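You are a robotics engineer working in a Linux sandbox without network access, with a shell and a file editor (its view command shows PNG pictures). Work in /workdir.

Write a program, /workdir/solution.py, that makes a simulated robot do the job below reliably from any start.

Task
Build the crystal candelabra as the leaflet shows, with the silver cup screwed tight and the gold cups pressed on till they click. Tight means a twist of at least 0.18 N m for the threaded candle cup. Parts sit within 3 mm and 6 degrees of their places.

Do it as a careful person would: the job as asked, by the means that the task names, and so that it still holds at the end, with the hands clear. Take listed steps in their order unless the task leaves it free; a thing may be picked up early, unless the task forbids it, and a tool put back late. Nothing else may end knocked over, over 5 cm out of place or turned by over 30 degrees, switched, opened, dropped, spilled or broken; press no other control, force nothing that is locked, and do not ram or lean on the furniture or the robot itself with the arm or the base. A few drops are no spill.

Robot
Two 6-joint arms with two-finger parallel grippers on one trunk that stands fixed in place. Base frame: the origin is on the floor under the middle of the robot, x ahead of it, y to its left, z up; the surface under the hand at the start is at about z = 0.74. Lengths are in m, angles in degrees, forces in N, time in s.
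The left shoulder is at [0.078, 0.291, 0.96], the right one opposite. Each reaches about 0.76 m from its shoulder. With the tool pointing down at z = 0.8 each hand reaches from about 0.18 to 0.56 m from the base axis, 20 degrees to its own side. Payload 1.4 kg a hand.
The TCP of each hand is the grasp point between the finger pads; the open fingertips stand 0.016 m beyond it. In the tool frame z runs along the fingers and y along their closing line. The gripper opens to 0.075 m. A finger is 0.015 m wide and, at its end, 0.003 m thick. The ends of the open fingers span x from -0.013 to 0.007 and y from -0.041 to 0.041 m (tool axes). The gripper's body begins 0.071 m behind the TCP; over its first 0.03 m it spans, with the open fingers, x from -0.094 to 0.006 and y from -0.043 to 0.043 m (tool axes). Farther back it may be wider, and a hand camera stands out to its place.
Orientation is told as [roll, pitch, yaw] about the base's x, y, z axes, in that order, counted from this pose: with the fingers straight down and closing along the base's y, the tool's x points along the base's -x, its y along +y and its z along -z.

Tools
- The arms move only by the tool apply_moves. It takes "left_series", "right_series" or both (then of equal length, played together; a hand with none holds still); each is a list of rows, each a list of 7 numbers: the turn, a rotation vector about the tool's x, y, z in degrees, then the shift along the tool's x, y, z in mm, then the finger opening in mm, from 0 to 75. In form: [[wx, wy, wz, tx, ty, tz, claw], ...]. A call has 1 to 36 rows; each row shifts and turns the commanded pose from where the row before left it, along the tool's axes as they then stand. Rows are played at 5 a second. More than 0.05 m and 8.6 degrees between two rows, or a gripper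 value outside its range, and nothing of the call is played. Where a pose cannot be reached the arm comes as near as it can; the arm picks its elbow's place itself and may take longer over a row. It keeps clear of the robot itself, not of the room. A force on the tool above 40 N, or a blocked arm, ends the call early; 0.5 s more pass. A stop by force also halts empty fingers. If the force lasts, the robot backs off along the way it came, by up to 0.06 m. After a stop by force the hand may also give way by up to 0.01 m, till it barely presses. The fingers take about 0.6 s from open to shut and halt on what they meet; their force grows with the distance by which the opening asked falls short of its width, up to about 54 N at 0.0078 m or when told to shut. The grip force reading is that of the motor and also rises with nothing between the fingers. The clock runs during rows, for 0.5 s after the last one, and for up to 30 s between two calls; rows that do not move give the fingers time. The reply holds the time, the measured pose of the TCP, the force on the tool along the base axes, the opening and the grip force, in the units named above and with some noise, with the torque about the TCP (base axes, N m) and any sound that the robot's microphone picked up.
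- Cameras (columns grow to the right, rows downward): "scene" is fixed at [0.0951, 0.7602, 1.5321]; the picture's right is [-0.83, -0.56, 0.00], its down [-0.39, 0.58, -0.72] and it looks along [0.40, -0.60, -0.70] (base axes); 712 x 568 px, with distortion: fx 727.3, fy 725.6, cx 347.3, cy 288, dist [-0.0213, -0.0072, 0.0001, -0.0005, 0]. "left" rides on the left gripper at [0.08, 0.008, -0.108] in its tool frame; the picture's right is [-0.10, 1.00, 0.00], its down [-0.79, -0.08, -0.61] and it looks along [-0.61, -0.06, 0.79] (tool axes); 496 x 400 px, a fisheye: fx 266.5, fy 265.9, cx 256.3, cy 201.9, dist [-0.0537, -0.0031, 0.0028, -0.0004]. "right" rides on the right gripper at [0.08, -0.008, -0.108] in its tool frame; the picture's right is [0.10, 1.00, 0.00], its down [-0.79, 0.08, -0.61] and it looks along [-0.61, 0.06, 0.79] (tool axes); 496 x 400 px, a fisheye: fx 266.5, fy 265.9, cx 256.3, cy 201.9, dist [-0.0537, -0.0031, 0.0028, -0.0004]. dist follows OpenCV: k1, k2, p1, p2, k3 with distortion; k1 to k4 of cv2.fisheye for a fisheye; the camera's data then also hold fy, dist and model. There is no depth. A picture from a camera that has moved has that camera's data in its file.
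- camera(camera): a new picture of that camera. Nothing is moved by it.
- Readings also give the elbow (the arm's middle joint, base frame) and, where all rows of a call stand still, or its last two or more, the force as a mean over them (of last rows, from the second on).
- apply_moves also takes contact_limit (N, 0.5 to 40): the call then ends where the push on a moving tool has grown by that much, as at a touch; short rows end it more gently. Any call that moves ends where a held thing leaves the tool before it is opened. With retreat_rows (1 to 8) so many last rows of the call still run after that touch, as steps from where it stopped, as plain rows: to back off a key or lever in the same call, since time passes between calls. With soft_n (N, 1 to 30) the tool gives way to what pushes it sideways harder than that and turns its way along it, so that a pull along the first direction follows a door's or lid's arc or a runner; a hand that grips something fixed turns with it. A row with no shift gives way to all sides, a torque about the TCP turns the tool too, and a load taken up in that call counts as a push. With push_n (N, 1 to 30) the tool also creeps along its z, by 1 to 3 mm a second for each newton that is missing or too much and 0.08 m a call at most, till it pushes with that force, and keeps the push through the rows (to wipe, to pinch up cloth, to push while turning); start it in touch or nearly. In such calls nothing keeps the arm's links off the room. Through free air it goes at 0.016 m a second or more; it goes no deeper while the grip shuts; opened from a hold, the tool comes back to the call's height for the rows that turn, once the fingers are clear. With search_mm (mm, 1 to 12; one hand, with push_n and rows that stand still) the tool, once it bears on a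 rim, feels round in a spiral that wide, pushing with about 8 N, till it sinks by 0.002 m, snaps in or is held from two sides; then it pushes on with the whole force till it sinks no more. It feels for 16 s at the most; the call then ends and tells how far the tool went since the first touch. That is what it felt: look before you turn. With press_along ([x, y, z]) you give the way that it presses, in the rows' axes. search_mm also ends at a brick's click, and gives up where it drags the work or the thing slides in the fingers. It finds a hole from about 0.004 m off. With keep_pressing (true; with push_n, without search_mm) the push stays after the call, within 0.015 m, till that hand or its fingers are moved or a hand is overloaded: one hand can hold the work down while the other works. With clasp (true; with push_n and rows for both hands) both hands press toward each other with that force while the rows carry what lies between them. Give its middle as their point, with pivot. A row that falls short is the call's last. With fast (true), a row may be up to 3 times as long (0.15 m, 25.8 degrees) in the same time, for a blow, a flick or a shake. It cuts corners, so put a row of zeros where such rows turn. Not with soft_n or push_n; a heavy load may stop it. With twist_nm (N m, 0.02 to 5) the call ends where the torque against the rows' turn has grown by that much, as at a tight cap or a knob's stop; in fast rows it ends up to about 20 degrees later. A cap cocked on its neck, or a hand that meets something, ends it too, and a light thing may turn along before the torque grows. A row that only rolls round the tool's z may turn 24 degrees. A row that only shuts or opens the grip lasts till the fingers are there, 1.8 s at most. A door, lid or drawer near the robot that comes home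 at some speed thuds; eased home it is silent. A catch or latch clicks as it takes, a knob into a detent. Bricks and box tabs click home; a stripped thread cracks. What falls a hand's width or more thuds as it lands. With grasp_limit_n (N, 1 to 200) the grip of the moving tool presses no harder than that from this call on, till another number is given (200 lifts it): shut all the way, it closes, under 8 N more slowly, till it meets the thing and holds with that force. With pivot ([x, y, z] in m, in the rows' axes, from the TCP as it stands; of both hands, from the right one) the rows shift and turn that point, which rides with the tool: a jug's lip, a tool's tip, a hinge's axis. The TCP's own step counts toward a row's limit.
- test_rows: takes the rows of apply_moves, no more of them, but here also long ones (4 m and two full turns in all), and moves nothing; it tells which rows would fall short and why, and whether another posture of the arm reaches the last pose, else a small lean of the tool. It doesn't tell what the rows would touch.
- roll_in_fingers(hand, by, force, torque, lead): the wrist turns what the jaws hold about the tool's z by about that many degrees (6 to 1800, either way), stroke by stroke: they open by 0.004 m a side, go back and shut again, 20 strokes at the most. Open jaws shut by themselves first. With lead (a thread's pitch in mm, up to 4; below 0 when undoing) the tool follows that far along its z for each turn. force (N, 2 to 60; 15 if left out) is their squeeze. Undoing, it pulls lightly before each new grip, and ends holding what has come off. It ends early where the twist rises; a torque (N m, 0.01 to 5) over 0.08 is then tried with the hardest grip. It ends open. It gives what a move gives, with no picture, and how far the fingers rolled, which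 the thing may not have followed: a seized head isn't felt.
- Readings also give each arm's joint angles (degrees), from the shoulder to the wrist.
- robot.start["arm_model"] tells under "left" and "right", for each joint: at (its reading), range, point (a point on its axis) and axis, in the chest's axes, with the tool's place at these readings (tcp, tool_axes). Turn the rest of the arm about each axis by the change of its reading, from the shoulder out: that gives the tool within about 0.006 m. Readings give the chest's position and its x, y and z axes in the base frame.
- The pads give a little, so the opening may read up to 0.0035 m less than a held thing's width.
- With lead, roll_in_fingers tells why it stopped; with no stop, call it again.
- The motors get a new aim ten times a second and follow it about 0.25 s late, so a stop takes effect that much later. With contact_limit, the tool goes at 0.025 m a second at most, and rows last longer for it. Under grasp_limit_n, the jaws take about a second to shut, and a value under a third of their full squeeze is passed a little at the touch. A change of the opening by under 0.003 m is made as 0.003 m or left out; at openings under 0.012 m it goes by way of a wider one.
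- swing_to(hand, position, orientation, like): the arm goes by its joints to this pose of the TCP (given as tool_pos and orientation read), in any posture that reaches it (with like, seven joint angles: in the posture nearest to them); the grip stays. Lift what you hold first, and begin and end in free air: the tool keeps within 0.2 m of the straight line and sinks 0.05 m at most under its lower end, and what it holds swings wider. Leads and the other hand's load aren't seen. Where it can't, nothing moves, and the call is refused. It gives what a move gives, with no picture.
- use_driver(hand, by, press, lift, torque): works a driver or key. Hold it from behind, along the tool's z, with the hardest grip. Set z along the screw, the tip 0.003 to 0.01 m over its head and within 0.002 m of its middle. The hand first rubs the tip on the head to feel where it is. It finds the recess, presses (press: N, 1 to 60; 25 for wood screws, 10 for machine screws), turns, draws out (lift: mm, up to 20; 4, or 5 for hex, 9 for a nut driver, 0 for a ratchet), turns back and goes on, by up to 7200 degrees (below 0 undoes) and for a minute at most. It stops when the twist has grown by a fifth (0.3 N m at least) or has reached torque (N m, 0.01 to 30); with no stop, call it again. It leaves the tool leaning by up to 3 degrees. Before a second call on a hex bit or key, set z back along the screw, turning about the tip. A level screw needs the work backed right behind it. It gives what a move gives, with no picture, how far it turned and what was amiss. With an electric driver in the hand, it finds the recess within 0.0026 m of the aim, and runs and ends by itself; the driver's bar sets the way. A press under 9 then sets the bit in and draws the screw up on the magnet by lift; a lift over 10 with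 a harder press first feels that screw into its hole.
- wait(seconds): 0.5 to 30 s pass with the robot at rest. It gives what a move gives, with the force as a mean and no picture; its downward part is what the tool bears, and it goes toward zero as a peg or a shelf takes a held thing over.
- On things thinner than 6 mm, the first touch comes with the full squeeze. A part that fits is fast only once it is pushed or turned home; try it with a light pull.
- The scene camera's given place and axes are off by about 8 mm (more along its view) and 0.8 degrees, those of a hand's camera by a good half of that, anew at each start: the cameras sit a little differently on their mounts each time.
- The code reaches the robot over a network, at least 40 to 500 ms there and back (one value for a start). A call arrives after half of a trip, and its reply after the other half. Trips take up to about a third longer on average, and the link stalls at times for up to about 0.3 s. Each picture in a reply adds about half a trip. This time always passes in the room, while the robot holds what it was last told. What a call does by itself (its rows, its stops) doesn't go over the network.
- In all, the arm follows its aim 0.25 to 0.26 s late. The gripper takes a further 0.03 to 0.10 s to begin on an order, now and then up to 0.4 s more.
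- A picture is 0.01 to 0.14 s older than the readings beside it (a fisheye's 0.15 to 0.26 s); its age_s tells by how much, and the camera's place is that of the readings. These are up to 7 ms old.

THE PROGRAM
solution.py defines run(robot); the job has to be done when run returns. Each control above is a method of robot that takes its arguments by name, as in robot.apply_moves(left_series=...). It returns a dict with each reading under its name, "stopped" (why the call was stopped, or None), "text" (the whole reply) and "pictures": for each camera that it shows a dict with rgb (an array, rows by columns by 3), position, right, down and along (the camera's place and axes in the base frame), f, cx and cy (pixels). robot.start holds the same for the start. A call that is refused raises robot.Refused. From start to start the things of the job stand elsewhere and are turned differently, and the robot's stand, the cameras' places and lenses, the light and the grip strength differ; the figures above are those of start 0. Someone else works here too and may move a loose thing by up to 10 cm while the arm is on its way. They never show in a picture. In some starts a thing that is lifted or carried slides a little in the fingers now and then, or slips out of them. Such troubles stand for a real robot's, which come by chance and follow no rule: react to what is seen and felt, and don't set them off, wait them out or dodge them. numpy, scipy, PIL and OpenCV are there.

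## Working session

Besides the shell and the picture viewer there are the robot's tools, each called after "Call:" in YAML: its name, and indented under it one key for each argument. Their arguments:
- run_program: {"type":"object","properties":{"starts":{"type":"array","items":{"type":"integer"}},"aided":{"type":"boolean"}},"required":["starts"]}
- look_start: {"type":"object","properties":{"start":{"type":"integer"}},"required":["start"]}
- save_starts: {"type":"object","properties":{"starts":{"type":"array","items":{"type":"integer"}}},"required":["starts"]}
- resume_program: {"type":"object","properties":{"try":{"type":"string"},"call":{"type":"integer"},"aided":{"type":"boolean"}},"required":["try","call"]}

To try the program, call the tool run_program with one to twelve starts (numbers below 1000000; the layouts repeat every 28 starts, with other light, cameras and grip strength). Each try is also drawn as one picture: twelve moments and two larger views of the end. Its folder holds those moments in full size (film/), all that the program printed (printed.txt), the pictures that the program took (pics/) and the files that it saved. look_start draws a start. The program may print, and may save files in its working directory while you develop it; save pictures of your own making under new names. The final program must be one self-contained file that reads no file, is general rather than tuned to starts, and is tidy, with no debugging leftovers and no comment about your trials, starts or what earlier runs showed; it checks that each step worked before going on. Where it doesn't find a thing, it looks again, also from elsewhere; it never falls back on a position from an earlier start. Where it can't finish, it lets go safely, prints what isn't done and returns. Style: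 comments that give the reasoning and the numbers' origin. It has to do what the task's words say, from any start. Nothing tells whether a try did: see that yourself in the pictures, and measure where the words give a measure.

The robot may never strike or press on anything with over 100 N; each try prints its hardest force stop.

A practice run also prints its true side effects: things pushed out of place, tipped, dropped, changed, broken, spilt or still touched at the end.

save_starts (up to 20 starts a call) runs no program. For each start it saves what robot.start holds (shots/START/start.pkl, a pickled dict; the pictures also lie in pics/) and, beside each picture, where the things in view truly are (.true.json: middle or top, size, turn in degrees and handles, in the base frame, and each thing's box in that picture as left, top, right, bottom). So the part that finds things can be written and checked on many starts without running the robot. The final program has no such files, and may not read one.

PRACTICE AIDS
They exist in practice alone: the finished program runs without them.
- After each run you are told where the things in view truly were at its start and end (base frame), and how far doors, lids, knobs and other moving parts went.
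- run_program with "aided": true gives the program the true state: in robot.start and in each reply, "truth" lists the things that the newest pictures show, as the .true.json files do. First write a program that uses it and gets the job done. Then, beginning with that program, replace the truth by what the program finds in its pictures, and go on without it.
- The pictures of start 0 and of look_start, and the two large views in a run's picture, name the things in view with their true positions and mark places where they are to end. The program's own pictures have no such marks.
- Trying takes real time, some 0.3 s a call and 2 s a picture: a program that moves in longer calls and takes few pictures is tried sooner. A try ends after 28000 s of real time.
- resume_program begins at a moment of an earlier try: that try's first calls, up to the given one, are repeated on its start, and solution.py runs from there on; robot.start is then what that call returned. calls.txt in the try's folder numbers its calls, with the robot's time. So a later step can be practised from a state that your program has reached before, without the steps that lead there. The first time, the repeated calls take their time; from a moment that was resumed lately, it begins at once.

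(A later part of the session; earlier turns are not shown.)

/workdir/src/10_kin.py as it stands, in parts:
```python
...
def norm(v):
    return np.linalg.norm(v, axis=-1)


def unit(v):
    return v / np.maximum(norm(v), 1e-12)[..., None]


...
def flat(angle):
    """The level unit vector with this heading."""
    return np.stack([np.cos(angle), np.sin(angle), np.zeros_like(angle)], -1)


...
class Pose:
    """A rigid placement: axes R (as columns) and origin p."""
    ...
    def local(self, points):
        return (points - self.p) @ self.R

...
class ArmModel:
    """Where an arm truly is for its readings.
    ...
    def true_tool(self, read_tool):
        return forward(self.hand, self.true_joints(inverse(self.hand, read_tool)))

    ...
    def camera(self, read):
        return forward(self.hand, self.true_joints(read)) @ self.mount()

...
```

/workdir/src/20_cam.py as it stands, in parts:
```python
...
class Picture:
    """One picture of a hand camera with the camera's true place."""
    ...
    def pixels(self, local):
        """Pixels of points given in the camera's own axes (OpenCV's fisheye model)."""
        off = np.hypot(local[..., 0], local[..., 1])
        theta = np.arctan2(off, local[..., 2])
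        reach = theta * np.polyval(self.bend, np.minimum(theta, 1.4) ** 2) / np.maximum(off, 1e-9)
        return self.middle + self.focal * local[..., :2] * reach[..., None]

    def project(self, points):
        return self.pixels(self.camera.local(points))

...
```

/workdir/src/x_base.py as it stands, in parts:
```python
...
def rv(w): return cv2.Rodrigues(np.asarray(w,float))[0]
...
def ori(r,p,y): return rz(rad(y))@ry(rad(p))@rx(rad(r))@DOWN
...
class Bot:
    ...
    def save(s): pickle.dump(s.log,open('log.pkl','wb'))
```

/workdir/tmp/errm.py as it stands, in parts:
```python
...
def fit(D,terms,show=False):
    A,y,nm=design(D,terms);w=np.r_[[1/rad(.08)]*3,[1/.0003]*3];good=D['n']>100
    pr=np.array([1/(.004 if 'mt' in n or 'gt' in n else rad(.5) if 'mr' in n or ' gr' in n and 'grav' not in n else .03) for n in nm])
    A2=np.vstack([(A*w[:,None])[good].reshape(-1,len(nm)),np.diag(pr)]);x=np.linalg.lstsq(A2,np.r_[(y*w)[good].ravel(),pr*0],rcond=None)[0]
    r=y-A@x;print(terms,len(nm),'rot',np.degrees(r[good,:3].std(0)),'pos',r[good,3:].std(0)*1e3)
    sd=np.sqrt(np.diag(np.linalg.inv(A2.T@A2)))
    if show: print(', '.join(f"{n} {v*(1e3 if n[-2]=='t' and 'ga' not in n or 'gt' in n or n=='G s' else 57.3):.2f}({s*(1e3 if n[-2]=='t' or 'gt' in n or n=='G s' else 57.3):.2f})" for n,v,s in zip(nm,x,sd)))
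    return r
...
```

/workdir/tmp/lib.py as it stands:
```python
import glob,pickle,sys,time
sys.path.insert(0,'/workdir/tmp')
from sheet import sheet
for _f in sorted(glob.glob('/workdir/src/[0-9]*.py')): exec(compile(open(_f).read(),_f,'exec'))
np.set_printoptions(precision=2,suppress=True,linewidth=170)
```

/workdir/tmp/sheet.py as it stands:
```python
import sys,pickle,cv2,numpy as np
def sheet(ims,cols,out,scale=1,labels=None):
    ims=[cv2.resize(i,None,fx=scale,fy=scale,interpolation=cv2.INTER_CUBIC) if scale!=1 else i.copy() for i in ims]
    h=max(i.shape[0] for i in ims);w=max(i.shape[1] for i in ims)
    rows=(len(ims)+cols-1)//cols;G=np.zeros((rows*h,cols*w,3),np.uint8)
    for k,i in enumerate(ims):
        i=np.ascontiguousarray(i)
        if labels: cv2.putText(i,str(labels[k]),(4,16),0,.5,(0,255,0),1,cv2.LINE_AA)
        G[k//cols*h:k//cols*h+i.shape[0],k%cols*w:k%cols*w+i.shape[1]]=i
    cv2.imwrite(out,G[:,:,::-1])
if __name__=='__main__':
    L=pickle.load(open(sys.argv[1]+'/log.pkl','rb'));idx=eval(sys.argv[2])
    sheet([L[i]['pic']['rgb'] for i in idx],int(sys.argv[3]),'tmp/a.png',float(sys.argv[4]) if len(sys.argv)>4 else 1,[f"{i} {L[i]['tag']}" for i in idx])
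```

View /workdir/tmp/a.png

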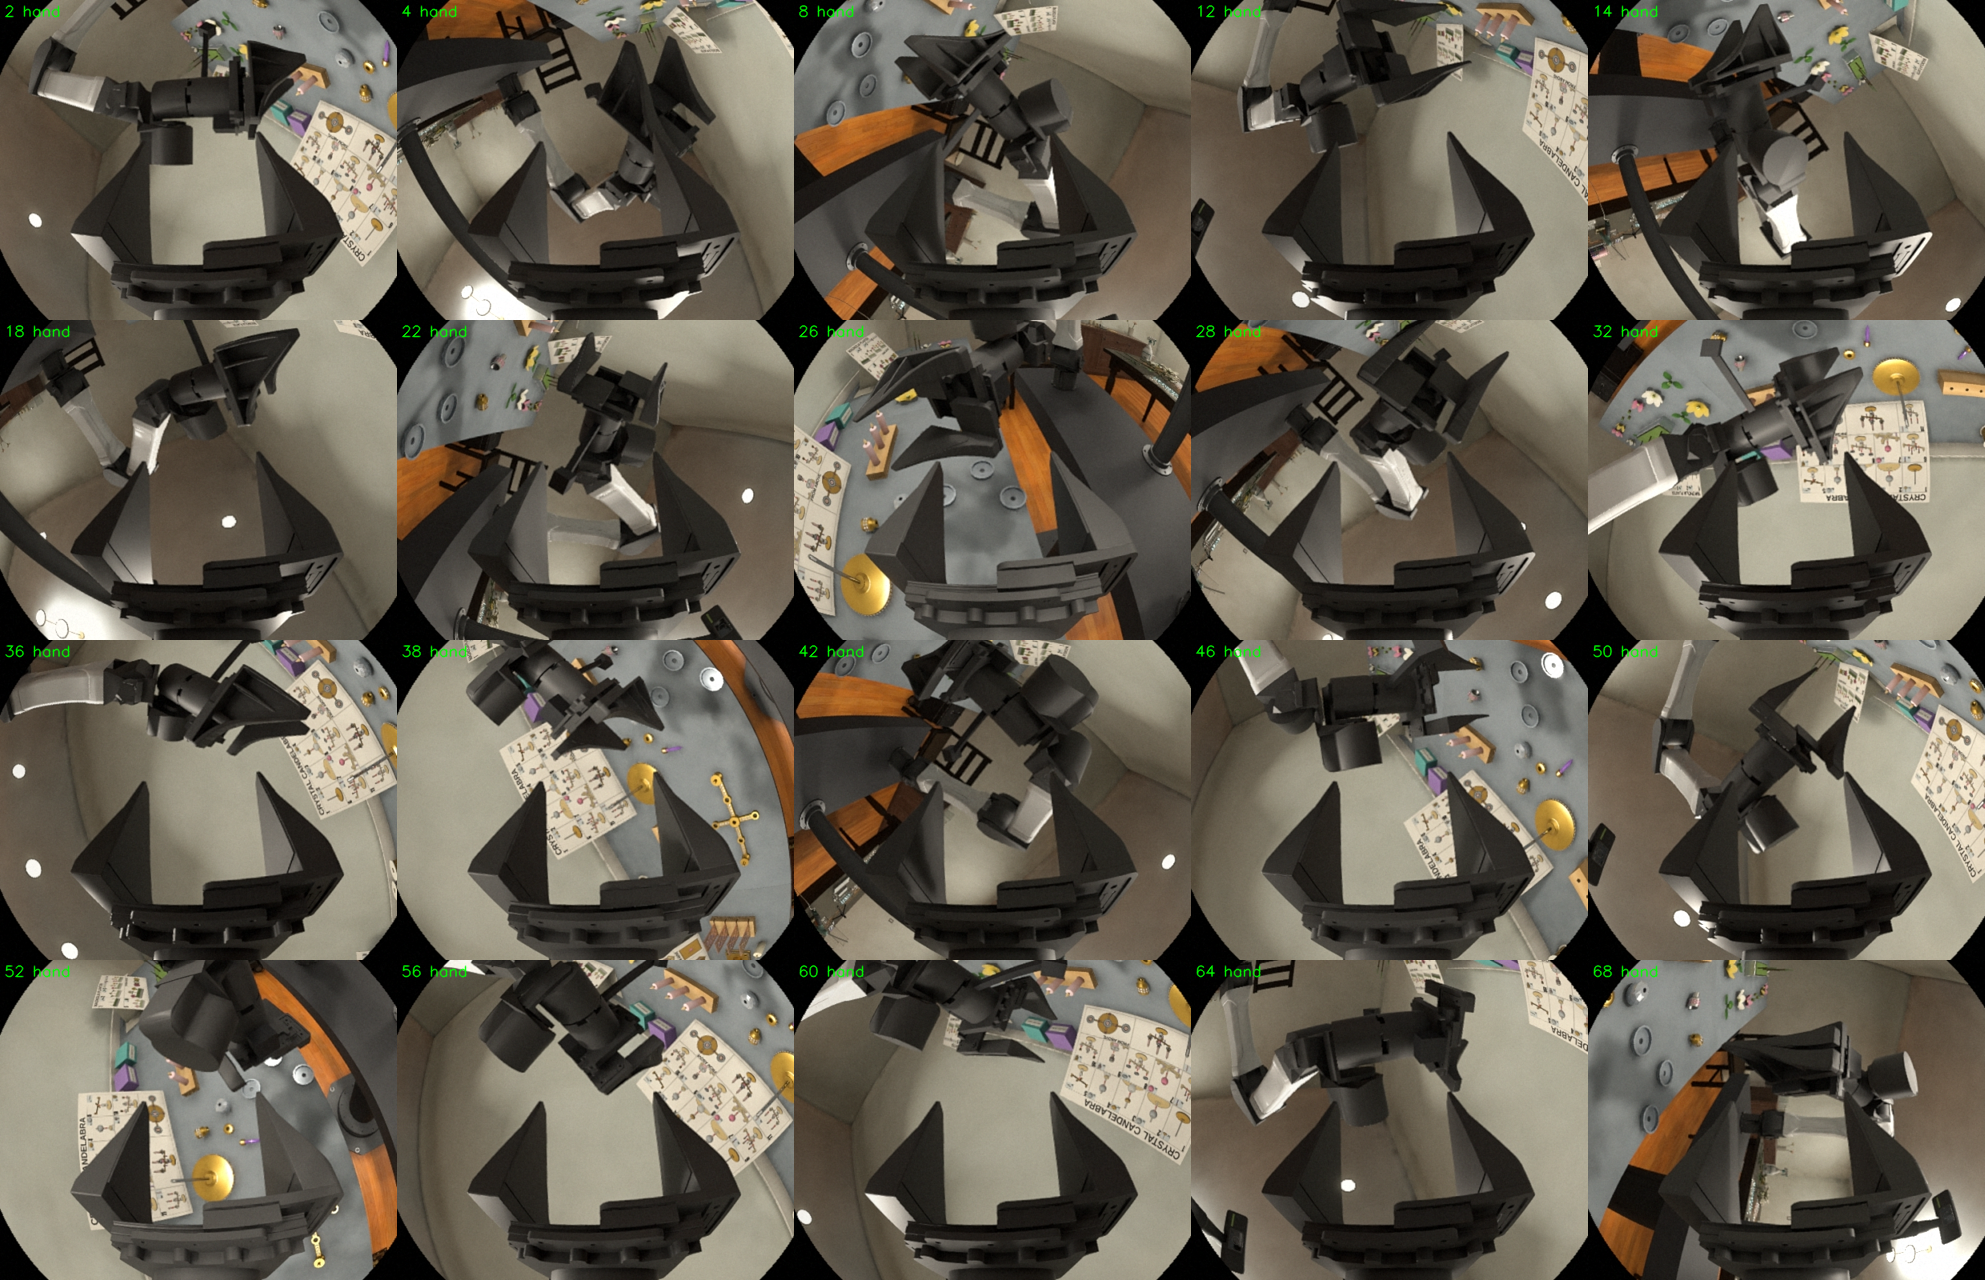

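```bash
cd /workdir; cat > tmp/t.py <<'E'
import sys;sys.path.insert(0,'tmp')
from lib import *
sys.path.insert(0,'src');from x_base import ori
L=pickle.load(open('runs/006_start0/log.pkl','rb'));E=pickle.load(open('tmp/cal0.pkl','rb'))
M={h:ArmModel(h) for h in HANDS}
for h in HANDS: M[h].errors=E[h]
gx,gy,gz=np.arange(-.13,.11,.0015),np.arange(-.08,.08,.0015),np.arange(-.2,.03,.0015)
X=np.stack(np.meshgrid(gx,gy,gz,indexing='ij'),-1).reshape(-1,3).astype('f4')
for gap in (75,0):
  cnt=np.zeros(len(X),'i2');alive=np.arange(len(X))
  for e in L:
    if e['cam']=='scene' or abs(e['read']['right_finger_gap']*1e3-gap)>5: continue
    p=Picture(e['pic'],M[e['cam']]);T=M['right'].true_tool(Pose(ori(*e['read']['right_orientation']),e['read']['right_tool_pos']))
    if e['cam']=='right': T=p.tool
    im=cv2.GaussianBlur(p.rgb,(0,0),.7).astype('f4');v=im.max(2);ch=(v-im.min(2))/(v+10)
    bg=((v>92)|(ch>.4)&(v>50));bg=cv2.morphologyEx(bg.astype('u1'),cv2.MORPH_OPEN,np.ones((5,5),'u1'))
    loc=p.camera.local(T@X[alive]);uv=np.rint(p.pixels(loc)).astype(int);ok=(uv[:,0]>=0)&(uv[:,0]<496)&(uv[:,1]>=0)&(uv[:,1]<400)&(norm(loc)>.04)&(loc[:,2]>0)
    hit=np.zeros(len(alive),bool);hit[ok]=bg[uv[ok,1],uv[ok,0]]>0
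    cnt[alive[hit]]+=1;alive=alive[cnt[alive]<3]
  V=(cnt<(3 if gap else 1)).reshape(len(gx),len(gy),len(gz));np.save(f'tmp/vox{gap}.npy',V)
V=np.load('tmp/vox75.npy')
def show(A,a,b,lab):
    im=cv2.resize((255-np.minimum(A*6+(A>0)*60,230)).astype('u1'),None,fx=6,fy=6,interpolation=cv2.INTER_NEAREST);im=np.dstack([im]*3)
    for v in np.arange(-.2,.12,.02):
        r=int((v-a[0])/.0015*6+3);c=int((v-b[0])/.0015*6+3)
        if 0<=r<im.shape[0]: im[r,::3]=(255,0,0);cv2.putText(im,f'{v*1e3:.0f}',(2,r),0,.45,(0,0,200))
        if 0<=c<im.shape[1]: im[::3,c]=(255,0,0);cv2.putText(im,f'{v*1e3:.0f}',(c,40),0,.45,(0,100,0))
    return im
sheet([show(V.sum(1).T,gz,gx,''),show(V.sum(0).T,gz,gy,'')],2,'tmp/a.png')
for z in (.015,.012,.008,.004,0,-.005,-.01,-.015,-.02,-.03,-.04,-.05,-.06,-.066,-.072,-.08,-.09,-.1):
    S=V[:,:,np.abs(gz-z).argmin()];o=[]
    for m in (gy>.01,gy<-.01):
        i,j=np.nonzero(S&m&(gx<.03)[:,None]);o.append((gx[i].min()*1e3,gx[i].max()*1e3,gy[j].min()*1e3,gy[j].max()*1e3) if len(i) else (0,)*4)
    print(z,np.round(o,1).tolist())
E
python3 tmp/t.py
```

```text
0.015 [[0.0, 0.0, 0.0, 0.0], [0.5, 2.0, -39.5, -39.5]]
0.012 [[0.0, 0.0, 0.0, 0.0], [-5.5, 6.5, -41.0, -36.5]]
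0.008 [[0.5, 2.0, 38.5, 38.5], [-8.5, 5.0, -41.0, -36.5]]
0.004 [[3.5, 3.5, 40.0, 40.0], [-13.0, 6.5, -42.5, -35.0]]
0 [[3.5, 5.0, 38.5, 41.5], [-17.5, 6.5, -44.0, -35.0]]
-0.005 [[3.5, 6.5, 38.5, 41.5], [-22.0, 6.5, -45.5, -35.0]]
-0.01 [[-26.5, 6.5, 38.5, 44.5], [-26.5, 6.5, -47.0, -35.0]]
-0.015 [[-35.5, 8.0, 38.5, 47.5], [-32.5, 8.0, -50.0, -35.0]]
-0.02 [[-40.0, 8.0, 38.5, 50.5], [-35.5, 8.0, -53.0, -35.0]]
-0.03 [[-49.0, 9.5, 35.5, 55.0], [-47.5, 8.0, -57.5, -35.0]]
-0.04 [[-64.0, 9.5, 40.0, 58.0], [-62.5, 8.0, -62.0, -35.0]]
-0.05 [[-88.0, 9.5, 19.0, 62.5], [-89.5, 9.5, -66.5, -17.0]]
-0.06 [[-94.0, 8.0, 10.0, 61.0], [-86.5, 9.5, -68.0, -11.0]]
-0.066 [[-92.5, -2.5, 10.0, 58.0], [-82.0, 9.5, -62.0, -11.0]]
-0.072 [[-92.5, 5.0, 10.0, 53.5], [-91.0, 8.0, -53.0, -11.0]]
-0.08 [[-91.0, 5.0, 10.0, 34.0], [-91.0, 2.0, -48.5, -11.0]]
-0.09 [[-76.0, -10.0, 10.0, 25.0], [-77.5, -17.5, -21.5, -11.0]]
-0.1 [[-85.0, -14.5, 10.0, 19.0], [-73.0, -17.5, -30.5, -11.0]]
```

View /workdir/tmp/a.png

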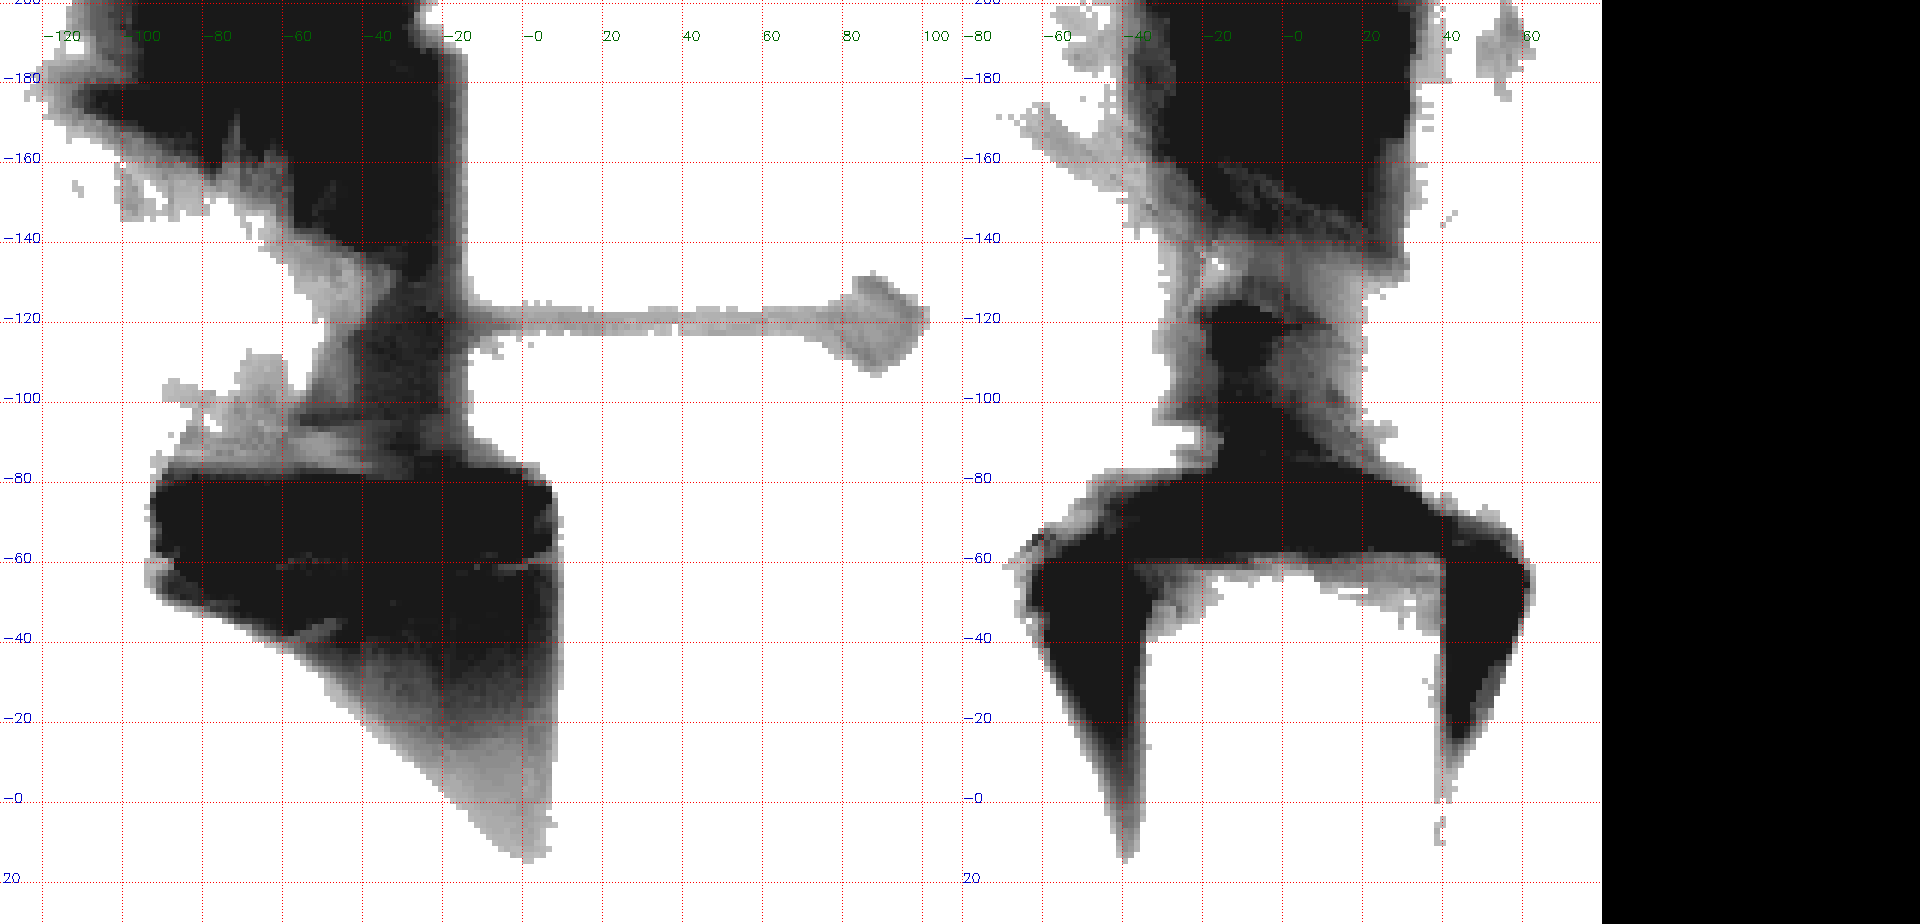

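```bash
cd /workdir
cat > tmp/prof.py <<'E'
import sys;sys.path.insert(0,'tmp')
from lib import *
def load(run,cal):
    L=pickle.load(open(f'runs/{run}/log.pkl','rb'));E=pickle.load(open(f'tmp/cal{cal}.pkl','rb'))
    M={h:ArmModel(h) for h in HANDS}
    for h in HANDS: M[h].errors=E[h]
    return [Picture(e['pic'],M[e['cam']]) if e['cam']!='scene' else None for e in L],L
def slab(p,o,ax,ru,rv,px=10,side=None,gain=1):
    o=np.array(o,float);ax=unit(np.array(ax,float));u=unit(np.cross(ax,p.camera.p-o)) if side is None else np.array(side,float)
    a=np.arange(ru[0],ru[1],1/px);b=np.arange(rv[1],rv[0],-1/px)
    m=p.project(o+a[None,:,None]*u*MM+b[:,None,None]*ax*MM).astype('f4');im=cv2.remap(p.rgb,m[...,0],m[...,1],cv2.INTER_CUBIC)
    im=np.clip(im*float(gain),0,255).astype('u1');st=5 if px>=8 else 10
    for v in range(-200,200,st):
        c=int(round((v-ru[0])*px));r=int(round((rv[1]-v)*px))
        if 0<=c<im.shape[1]: im[::6,c]=(255,0,0);cv2.putText(im,str(v),(c+1,im.shape[0]-4),0,.38,(0,255,255))
        if 0<=r<im.shape[0]: im[r,::6]=(255,0,0);cv2.putText(im,str(v),(1,r-2),0,.38,(0,255,255))
    return im
E
cat > tmp/t.py <<'E'
from prof import *
P,L=load('004_start0',0)
A=np.array([.377,.332,.74]);d=flat(np.array(-92*DEG))
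V=[slab(P[3],A+d*.12,UP,(-25,25),(-8,48),gain=1.3),slab(P[10],(.593,.098,.74),UP,(-25,25),(130,180)),slab(P[7],(.494,.473,.74),UP,(-25,25),(-10,42),gain=1.4),
 slab(P[17],(.503,-.009,.74),UP,(-25,25),(-15,30)),slab(P[19],(.577,-.263,.74),UP,(-30,30),(-10,115),px=4.5),slab(P[3],(.593,.098,.74),UP,(-70,70),(-20,50),px=4),
 slab(P[6],(.505,.294,.746),flat(np.array(55*DEG+np.pi/2)),(-20,20),(-35,35),px=8,gain=2),slab(P[16],(.405,-.082,.752),(1,0,0),(-32,32),(-32,32),px=8,side=(0,-1,0),gain=1.4)]
sheet(V,4,'tmp/a.png')
cv2.imwrite('tmp/b.png',slab(P[1],A+[0,0,.010],np.cross(UP,d),(-140,140),(-75,75),px=6,side=d)[:,:,::-1])
E
PYTHONPATH=tmp python3 tmp/t.py
```

```text
Traceback (most recent call last):
  File "/workdir/tmp/t.py", line 1, in <module>
    from prof import *
  File "/workdir/tmp/prof.py", line 2, in <module>
    from lib import *
  File "/workdir/tmp/lib.py", line 3, in <module>
    from sheet import sheet
  File "/workdir/tmp/sheet.py", line 1, in <module>
    import sys,pickle,cv2,numpy as np
ModuleNotFoundError: No module named 'cv2'
```

View /workdir/tmp/a.png

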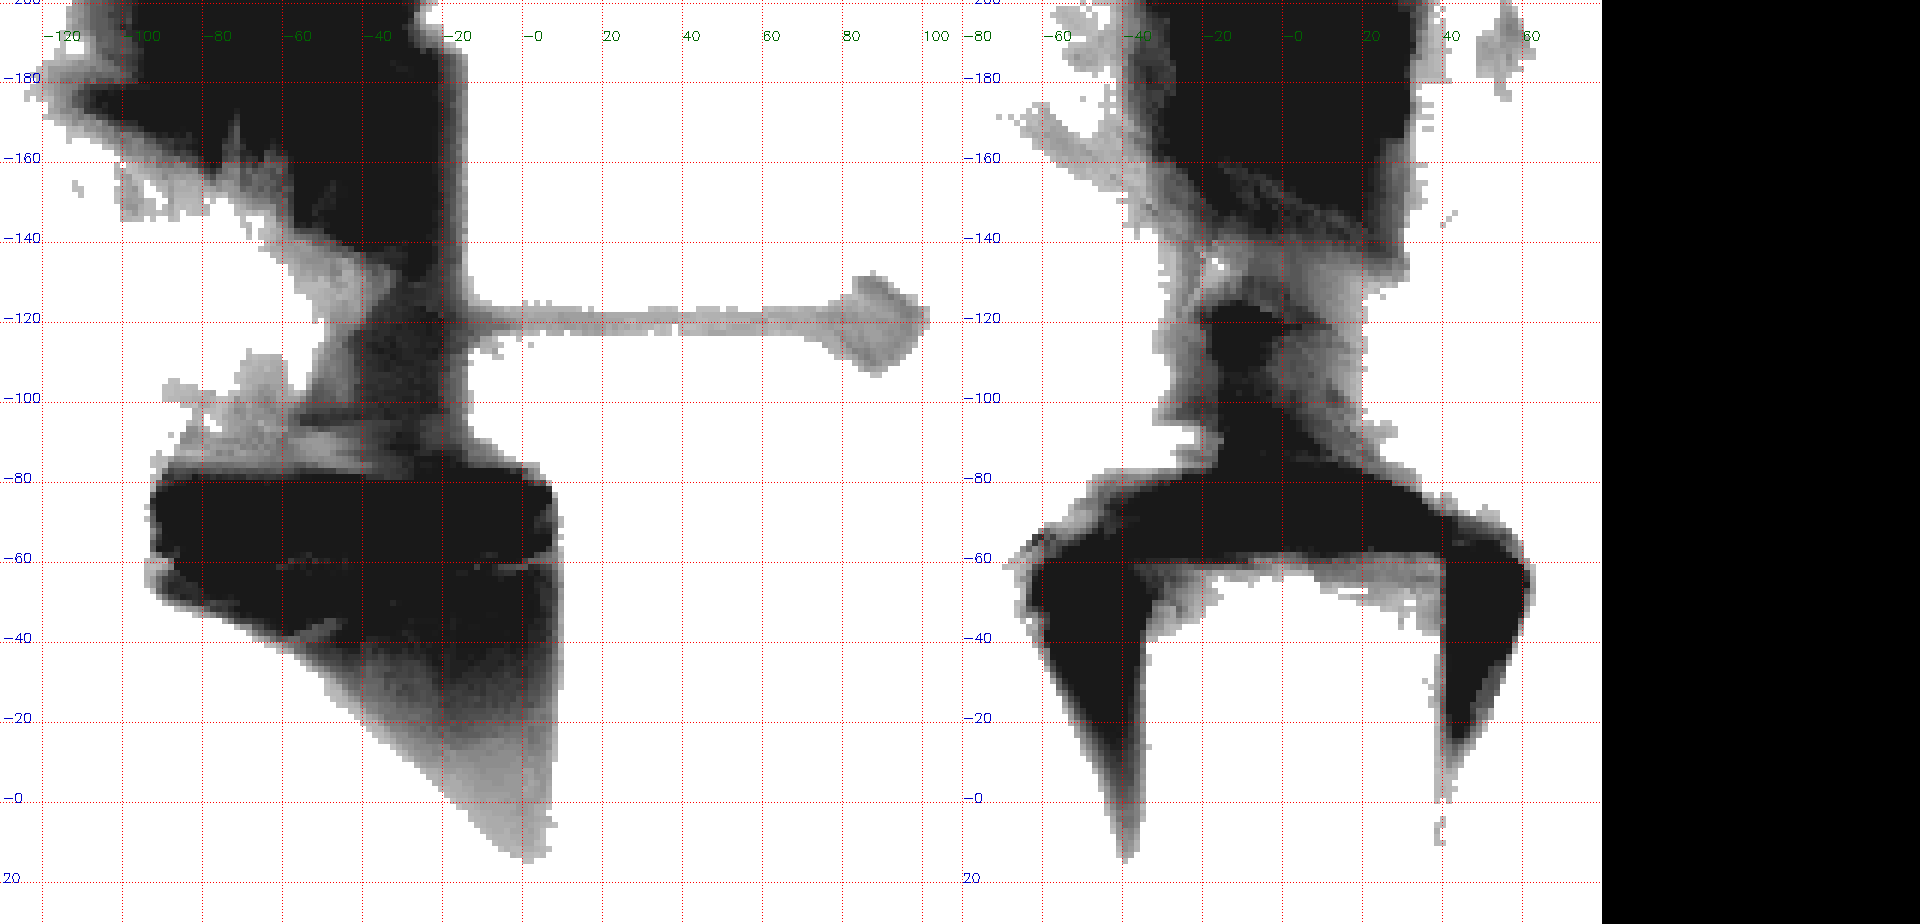

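View /workdir/tmp/b.png

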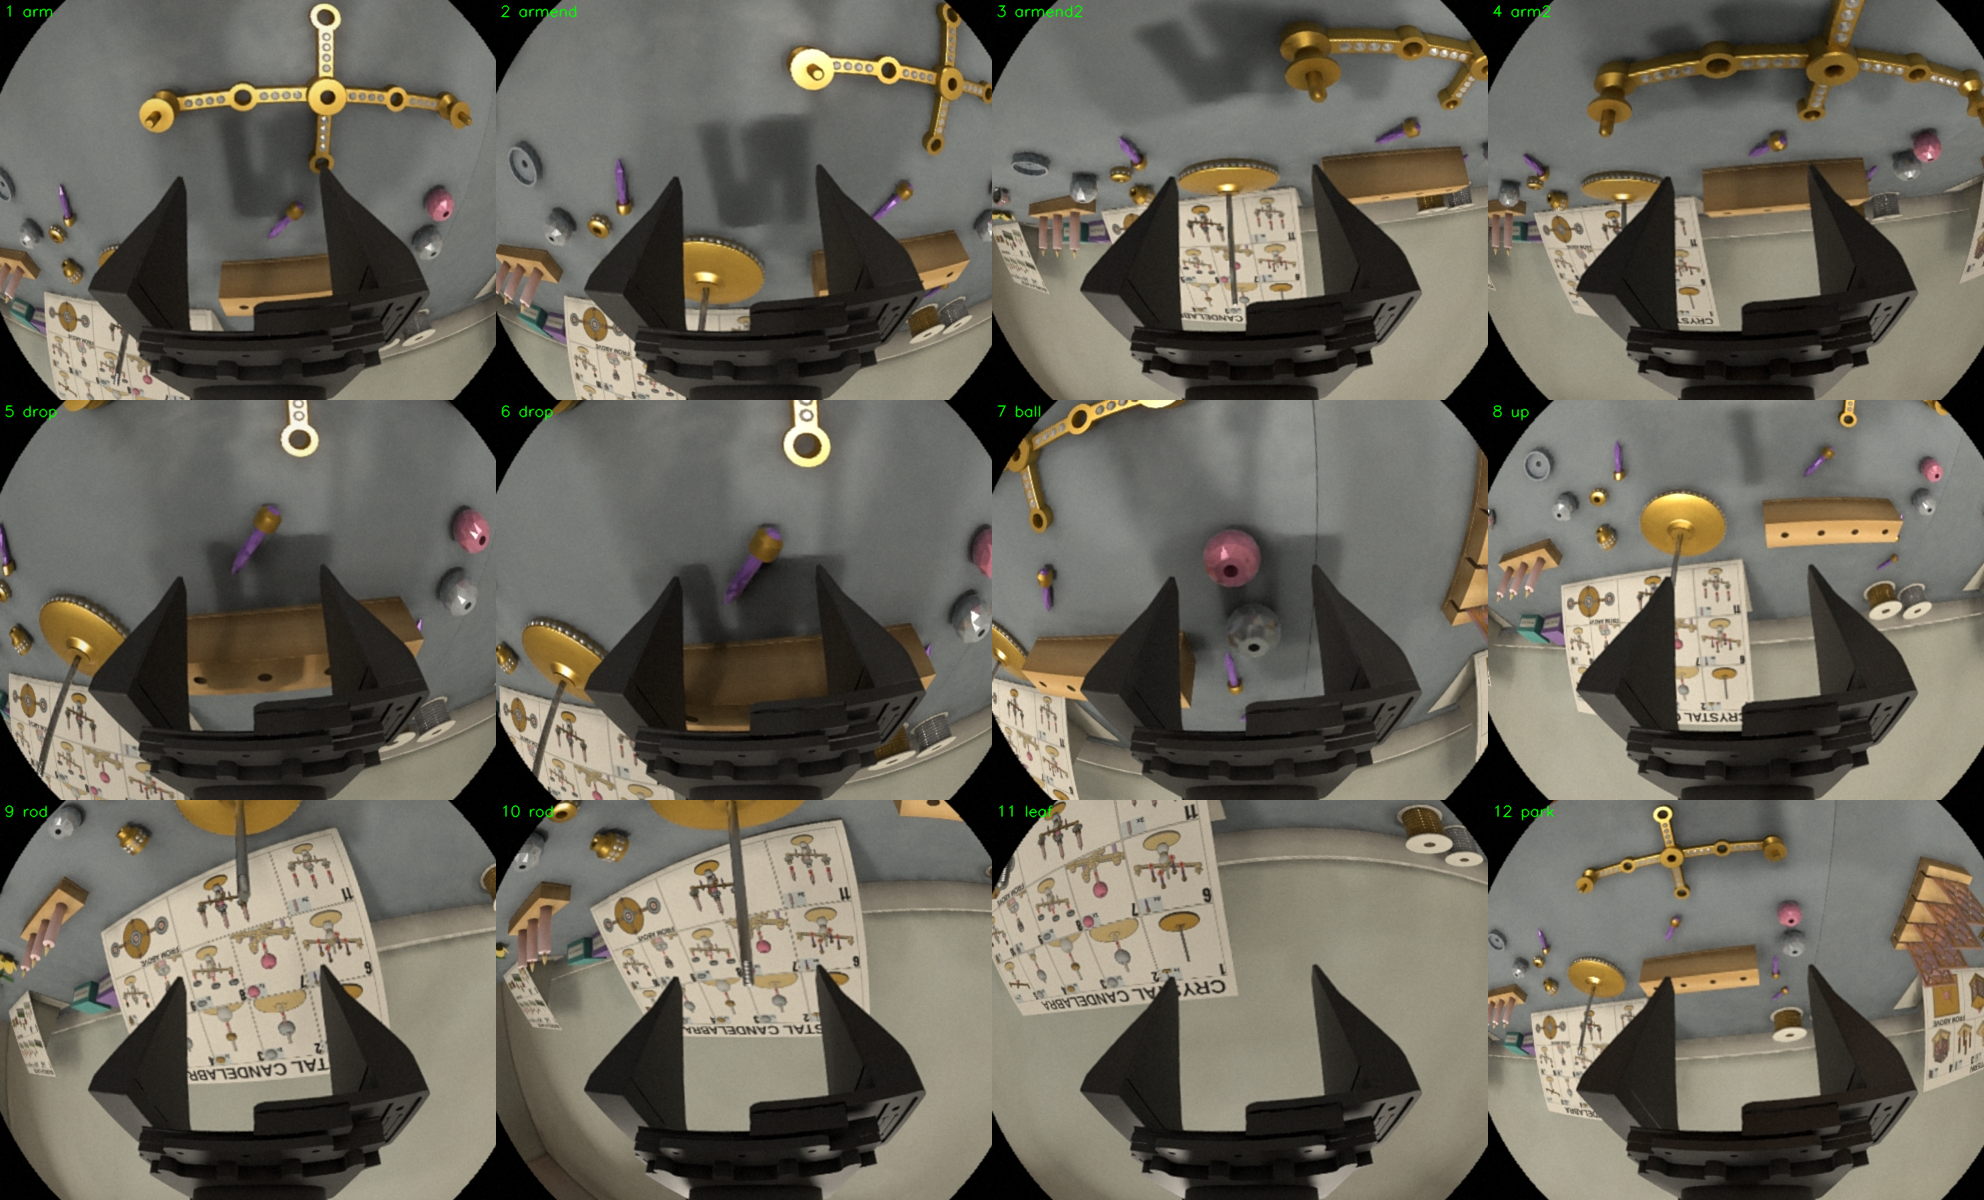

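```bash
cd /workdir; rm tmp/a.png tmp/b.png; python3 tmp/t.py
```

```text
(no output)
```

View /workdir/tmp/a.png

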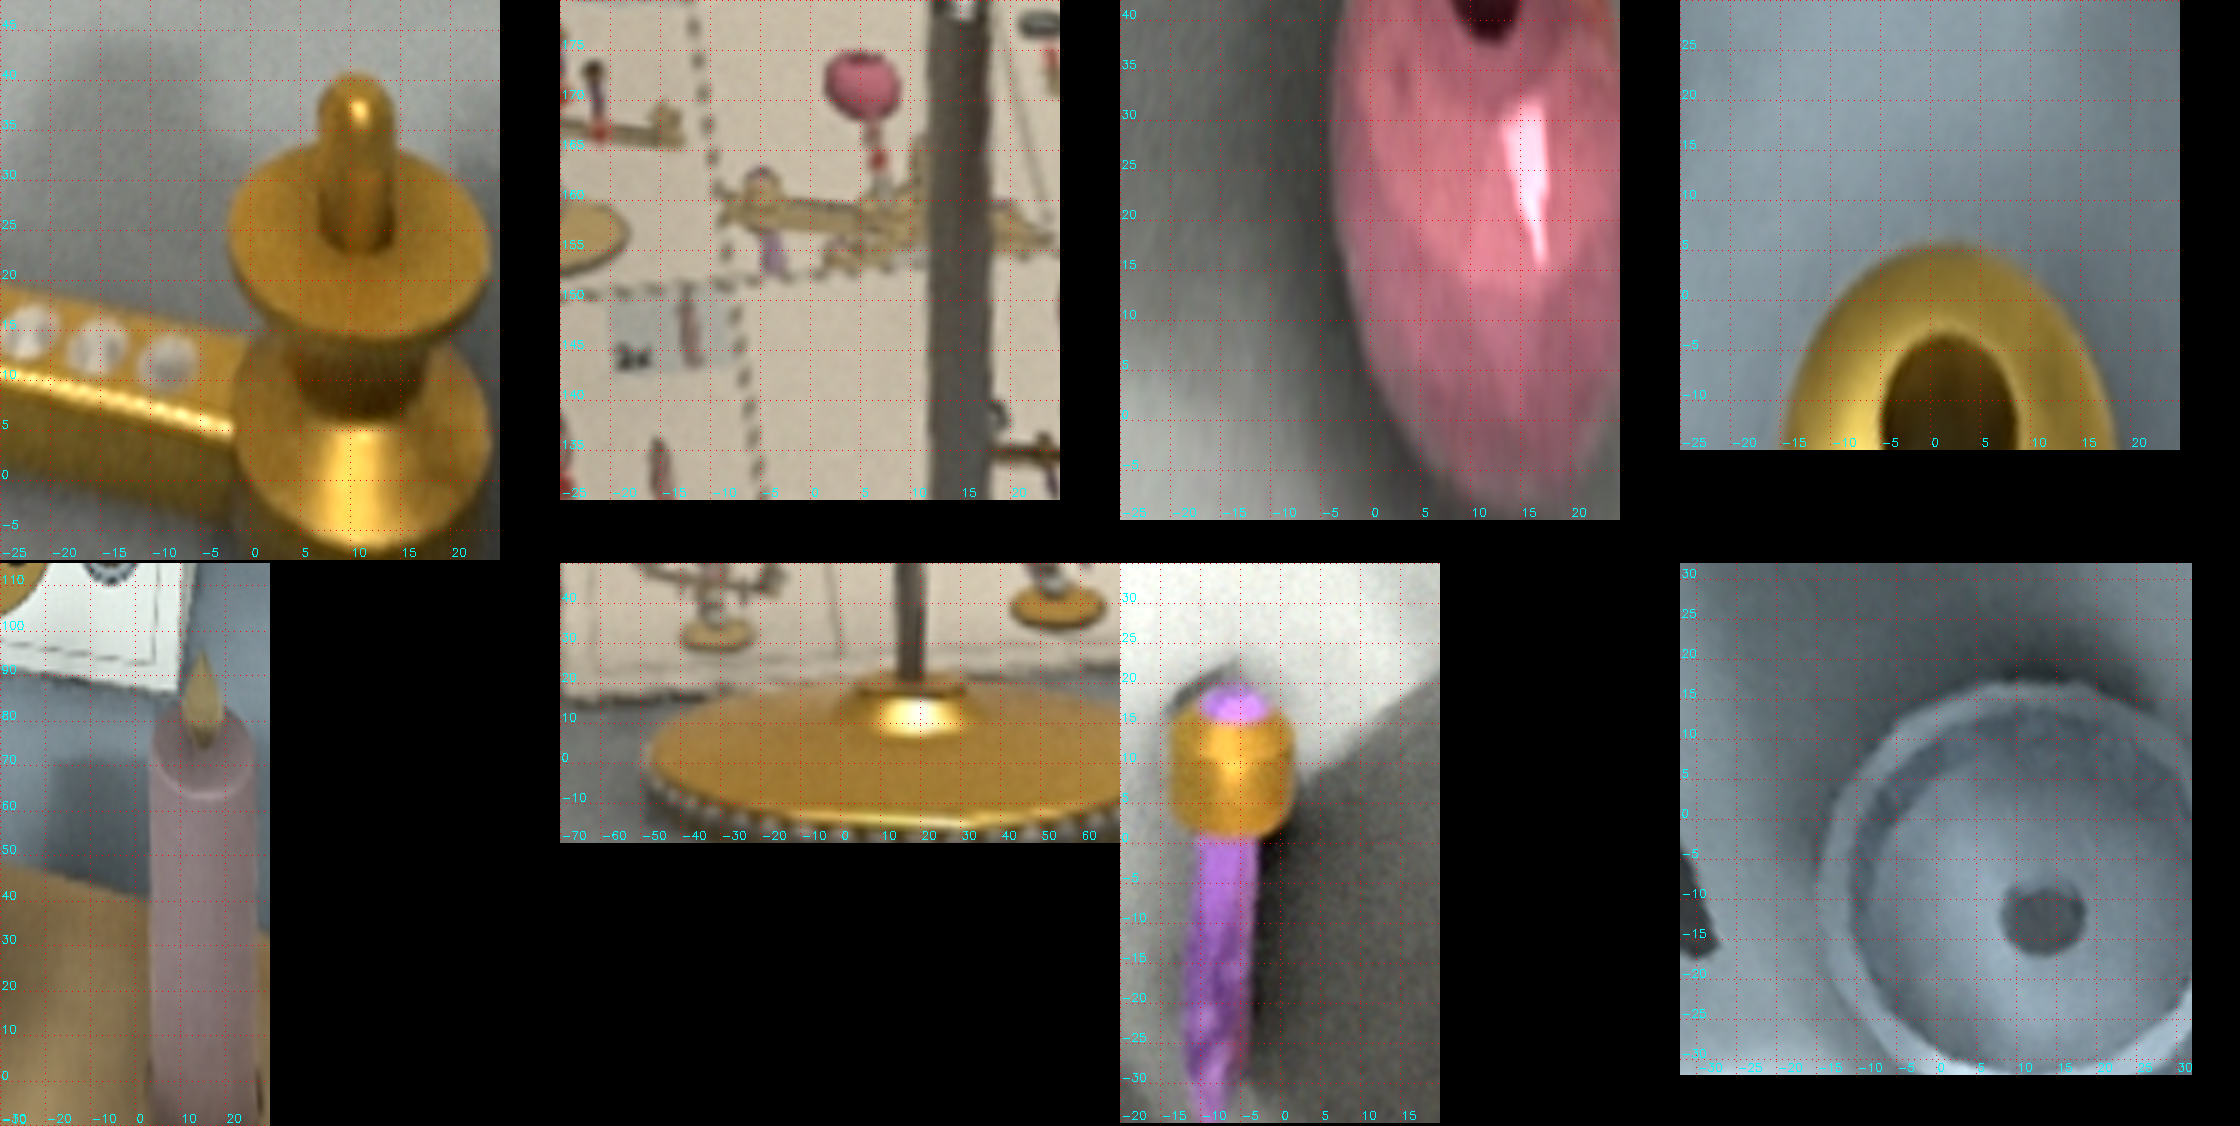

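View /workdir/tmp/b.png

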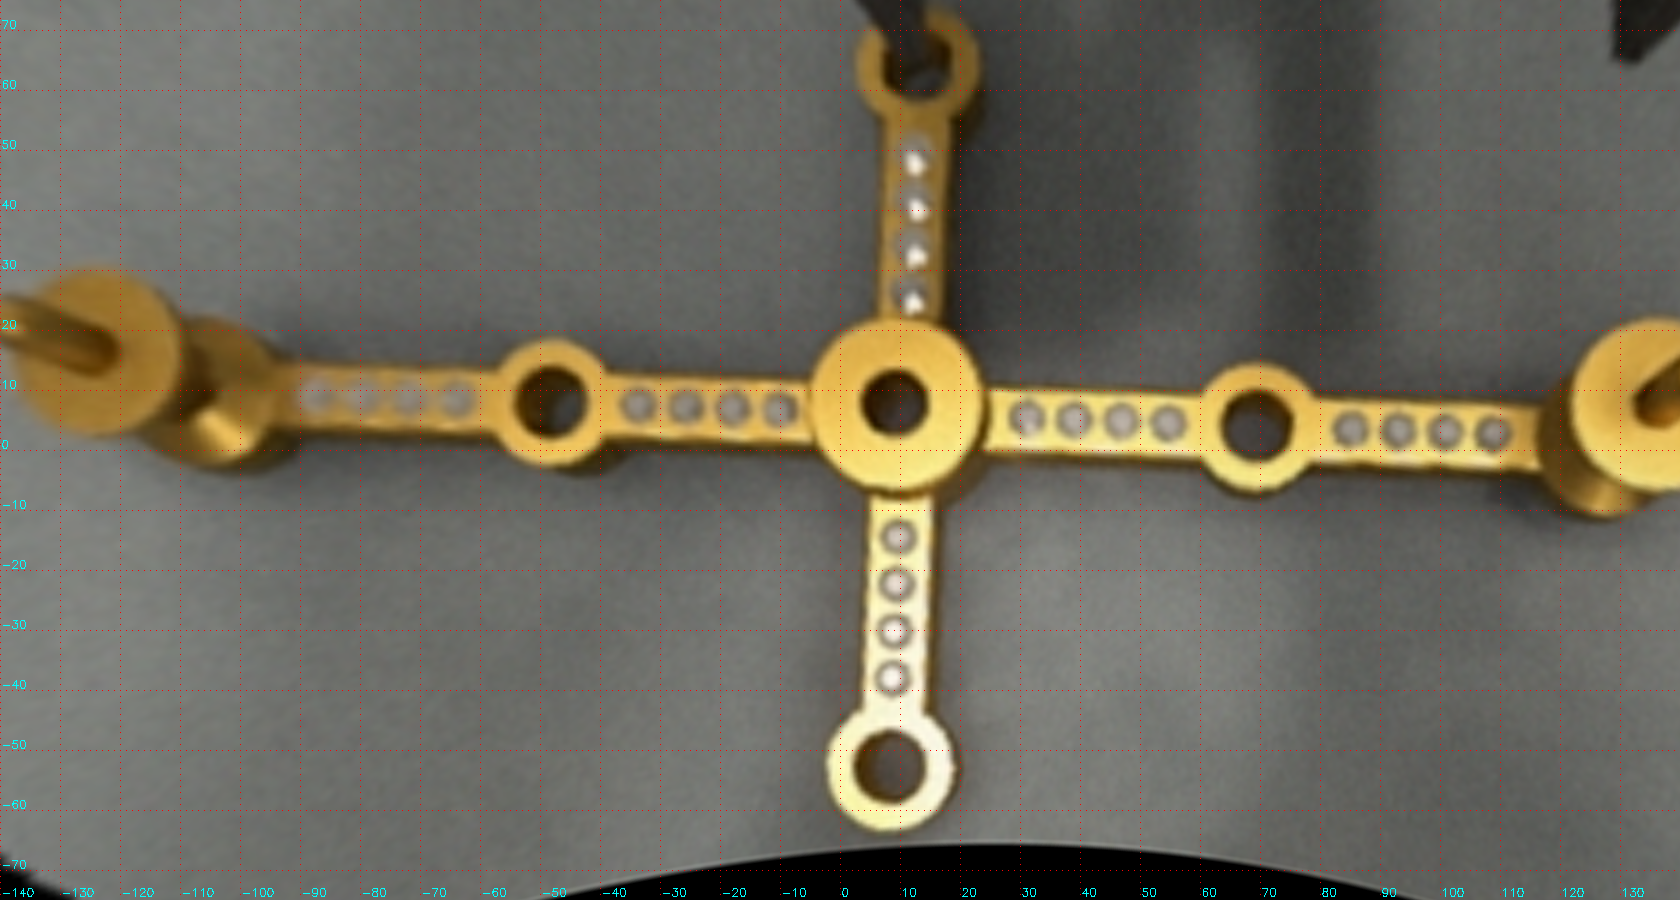

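```bash
cd /workdir; cat > tmp/t.py <<'E'
from errm import *
import io,contextlib
for s in (0,1,14):
    D=pickle.load(open(f'runs/005_start{s}/sfm.pkl','rb'))
    fit(D,['off','grav','back'])
    f=io.StringIO()
    with contextlib.redirect_stdout(f): fit(D,['off','grav','back','base'],True)
    a,b=f.getvalue().split('\n')[:2];print(a);print([t for t in b.split(', ') if ' gr0' in t or ' gt0' in t or 'off0' in t or 'off1' in t])
E
python3 tmp/t.py
```

```text
['off', 'grav', 'back'] 53 rot [0.05 0.07 0.1 ] pos [0.49 0.52 0.41]
['off', 'grav', 'back', 'base'] 65 rot [0.04 0.06 0.1 ] pos [0.35 0.44 0.42]
['left off0 -1.29(0.65)', 'left gr00 -0.14(0.29)', 'left gt00 -1.94(3.76)', 'left gr01 0.08(0.35)', 'left gt01 -1.00(2.82)', 'left gr02 -0.11(0.48)', 'left gt02 1.43(3.21)', 'left off1 0.11(0.06)', 'right off0 -0.91(0.65)', 'right gr00 -0.03(0.29)', 'right gt00 1.92(3.76)', 'right gr01 -0.13(0.35)', 'right gt01 1.22(2.82)', 'right gr02 -0.08(0.48)', 'right gt02 -1.39(3.21)', 'right off1 0.23(0.06)']
['off', 'grav', 'back'] 53 rot [0.07 0.07 0.1 ] pos [0.44 0.63 0.6 ]
['off', 'grav', 'back', 'base'] 65 rot [0.04 0.07 0.1 ] pos [0.39 0.57 0.54]
['left off0 -0.99(0.65)', 'left gr00 -0.14(0.29)', 'left gt00 -1.43(3.76)', 'left gr01 0.15(0.35)', 'left gt01 1.24(2.82)', 'left gr02 -0.08(0.48)', 'left gt02 0.48(3.21)', 'left off1 0.91(0.06)', 'right off0 -0.08(0.65)', 'right gr00 0.07(0.29)', 'right gt00 1.60(3.76)', 'right gr01 -0.30(0.35)', 'right gt01 -1.10(2.82)', 'right gr02 -0.01(0.48)', 'right gt02 -0.43(3.21)', 'right off1 0.72(0.06)']
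['off', 'grav', 'back'] 53 rot [0.12 0.1  0.1 ] pos [0.62 0.58 0.57]
['off', 'grav', 'back', 'base'] 65 rot [0.06 0.07 0.09] pos [0.38 0.46 0.39]
['left off0 0.24(0.65)', 'left gr00 0.12(0.29)', 'left gt00 1.22(3.76)', 'left gr01 0.30(0.35)', 'left gt01 -2.70(2.82)', 'left gr02 0.02(0.48)', 'left gt02 -0.24(3.21)', 'left off1 0.30(0.06)', 'right off0 0.55(0.65)', 'right gr00 -0.05(0.29)', 'right gt00 -1.04(3.76)', 'right gr01 -0.40(0.35)', 'right gt01 2.75(2.82)', 'right gr02 0.05(0.48)', 'right gt02 0.32(3.21)', 'right off1 0.65(0.06)']
```

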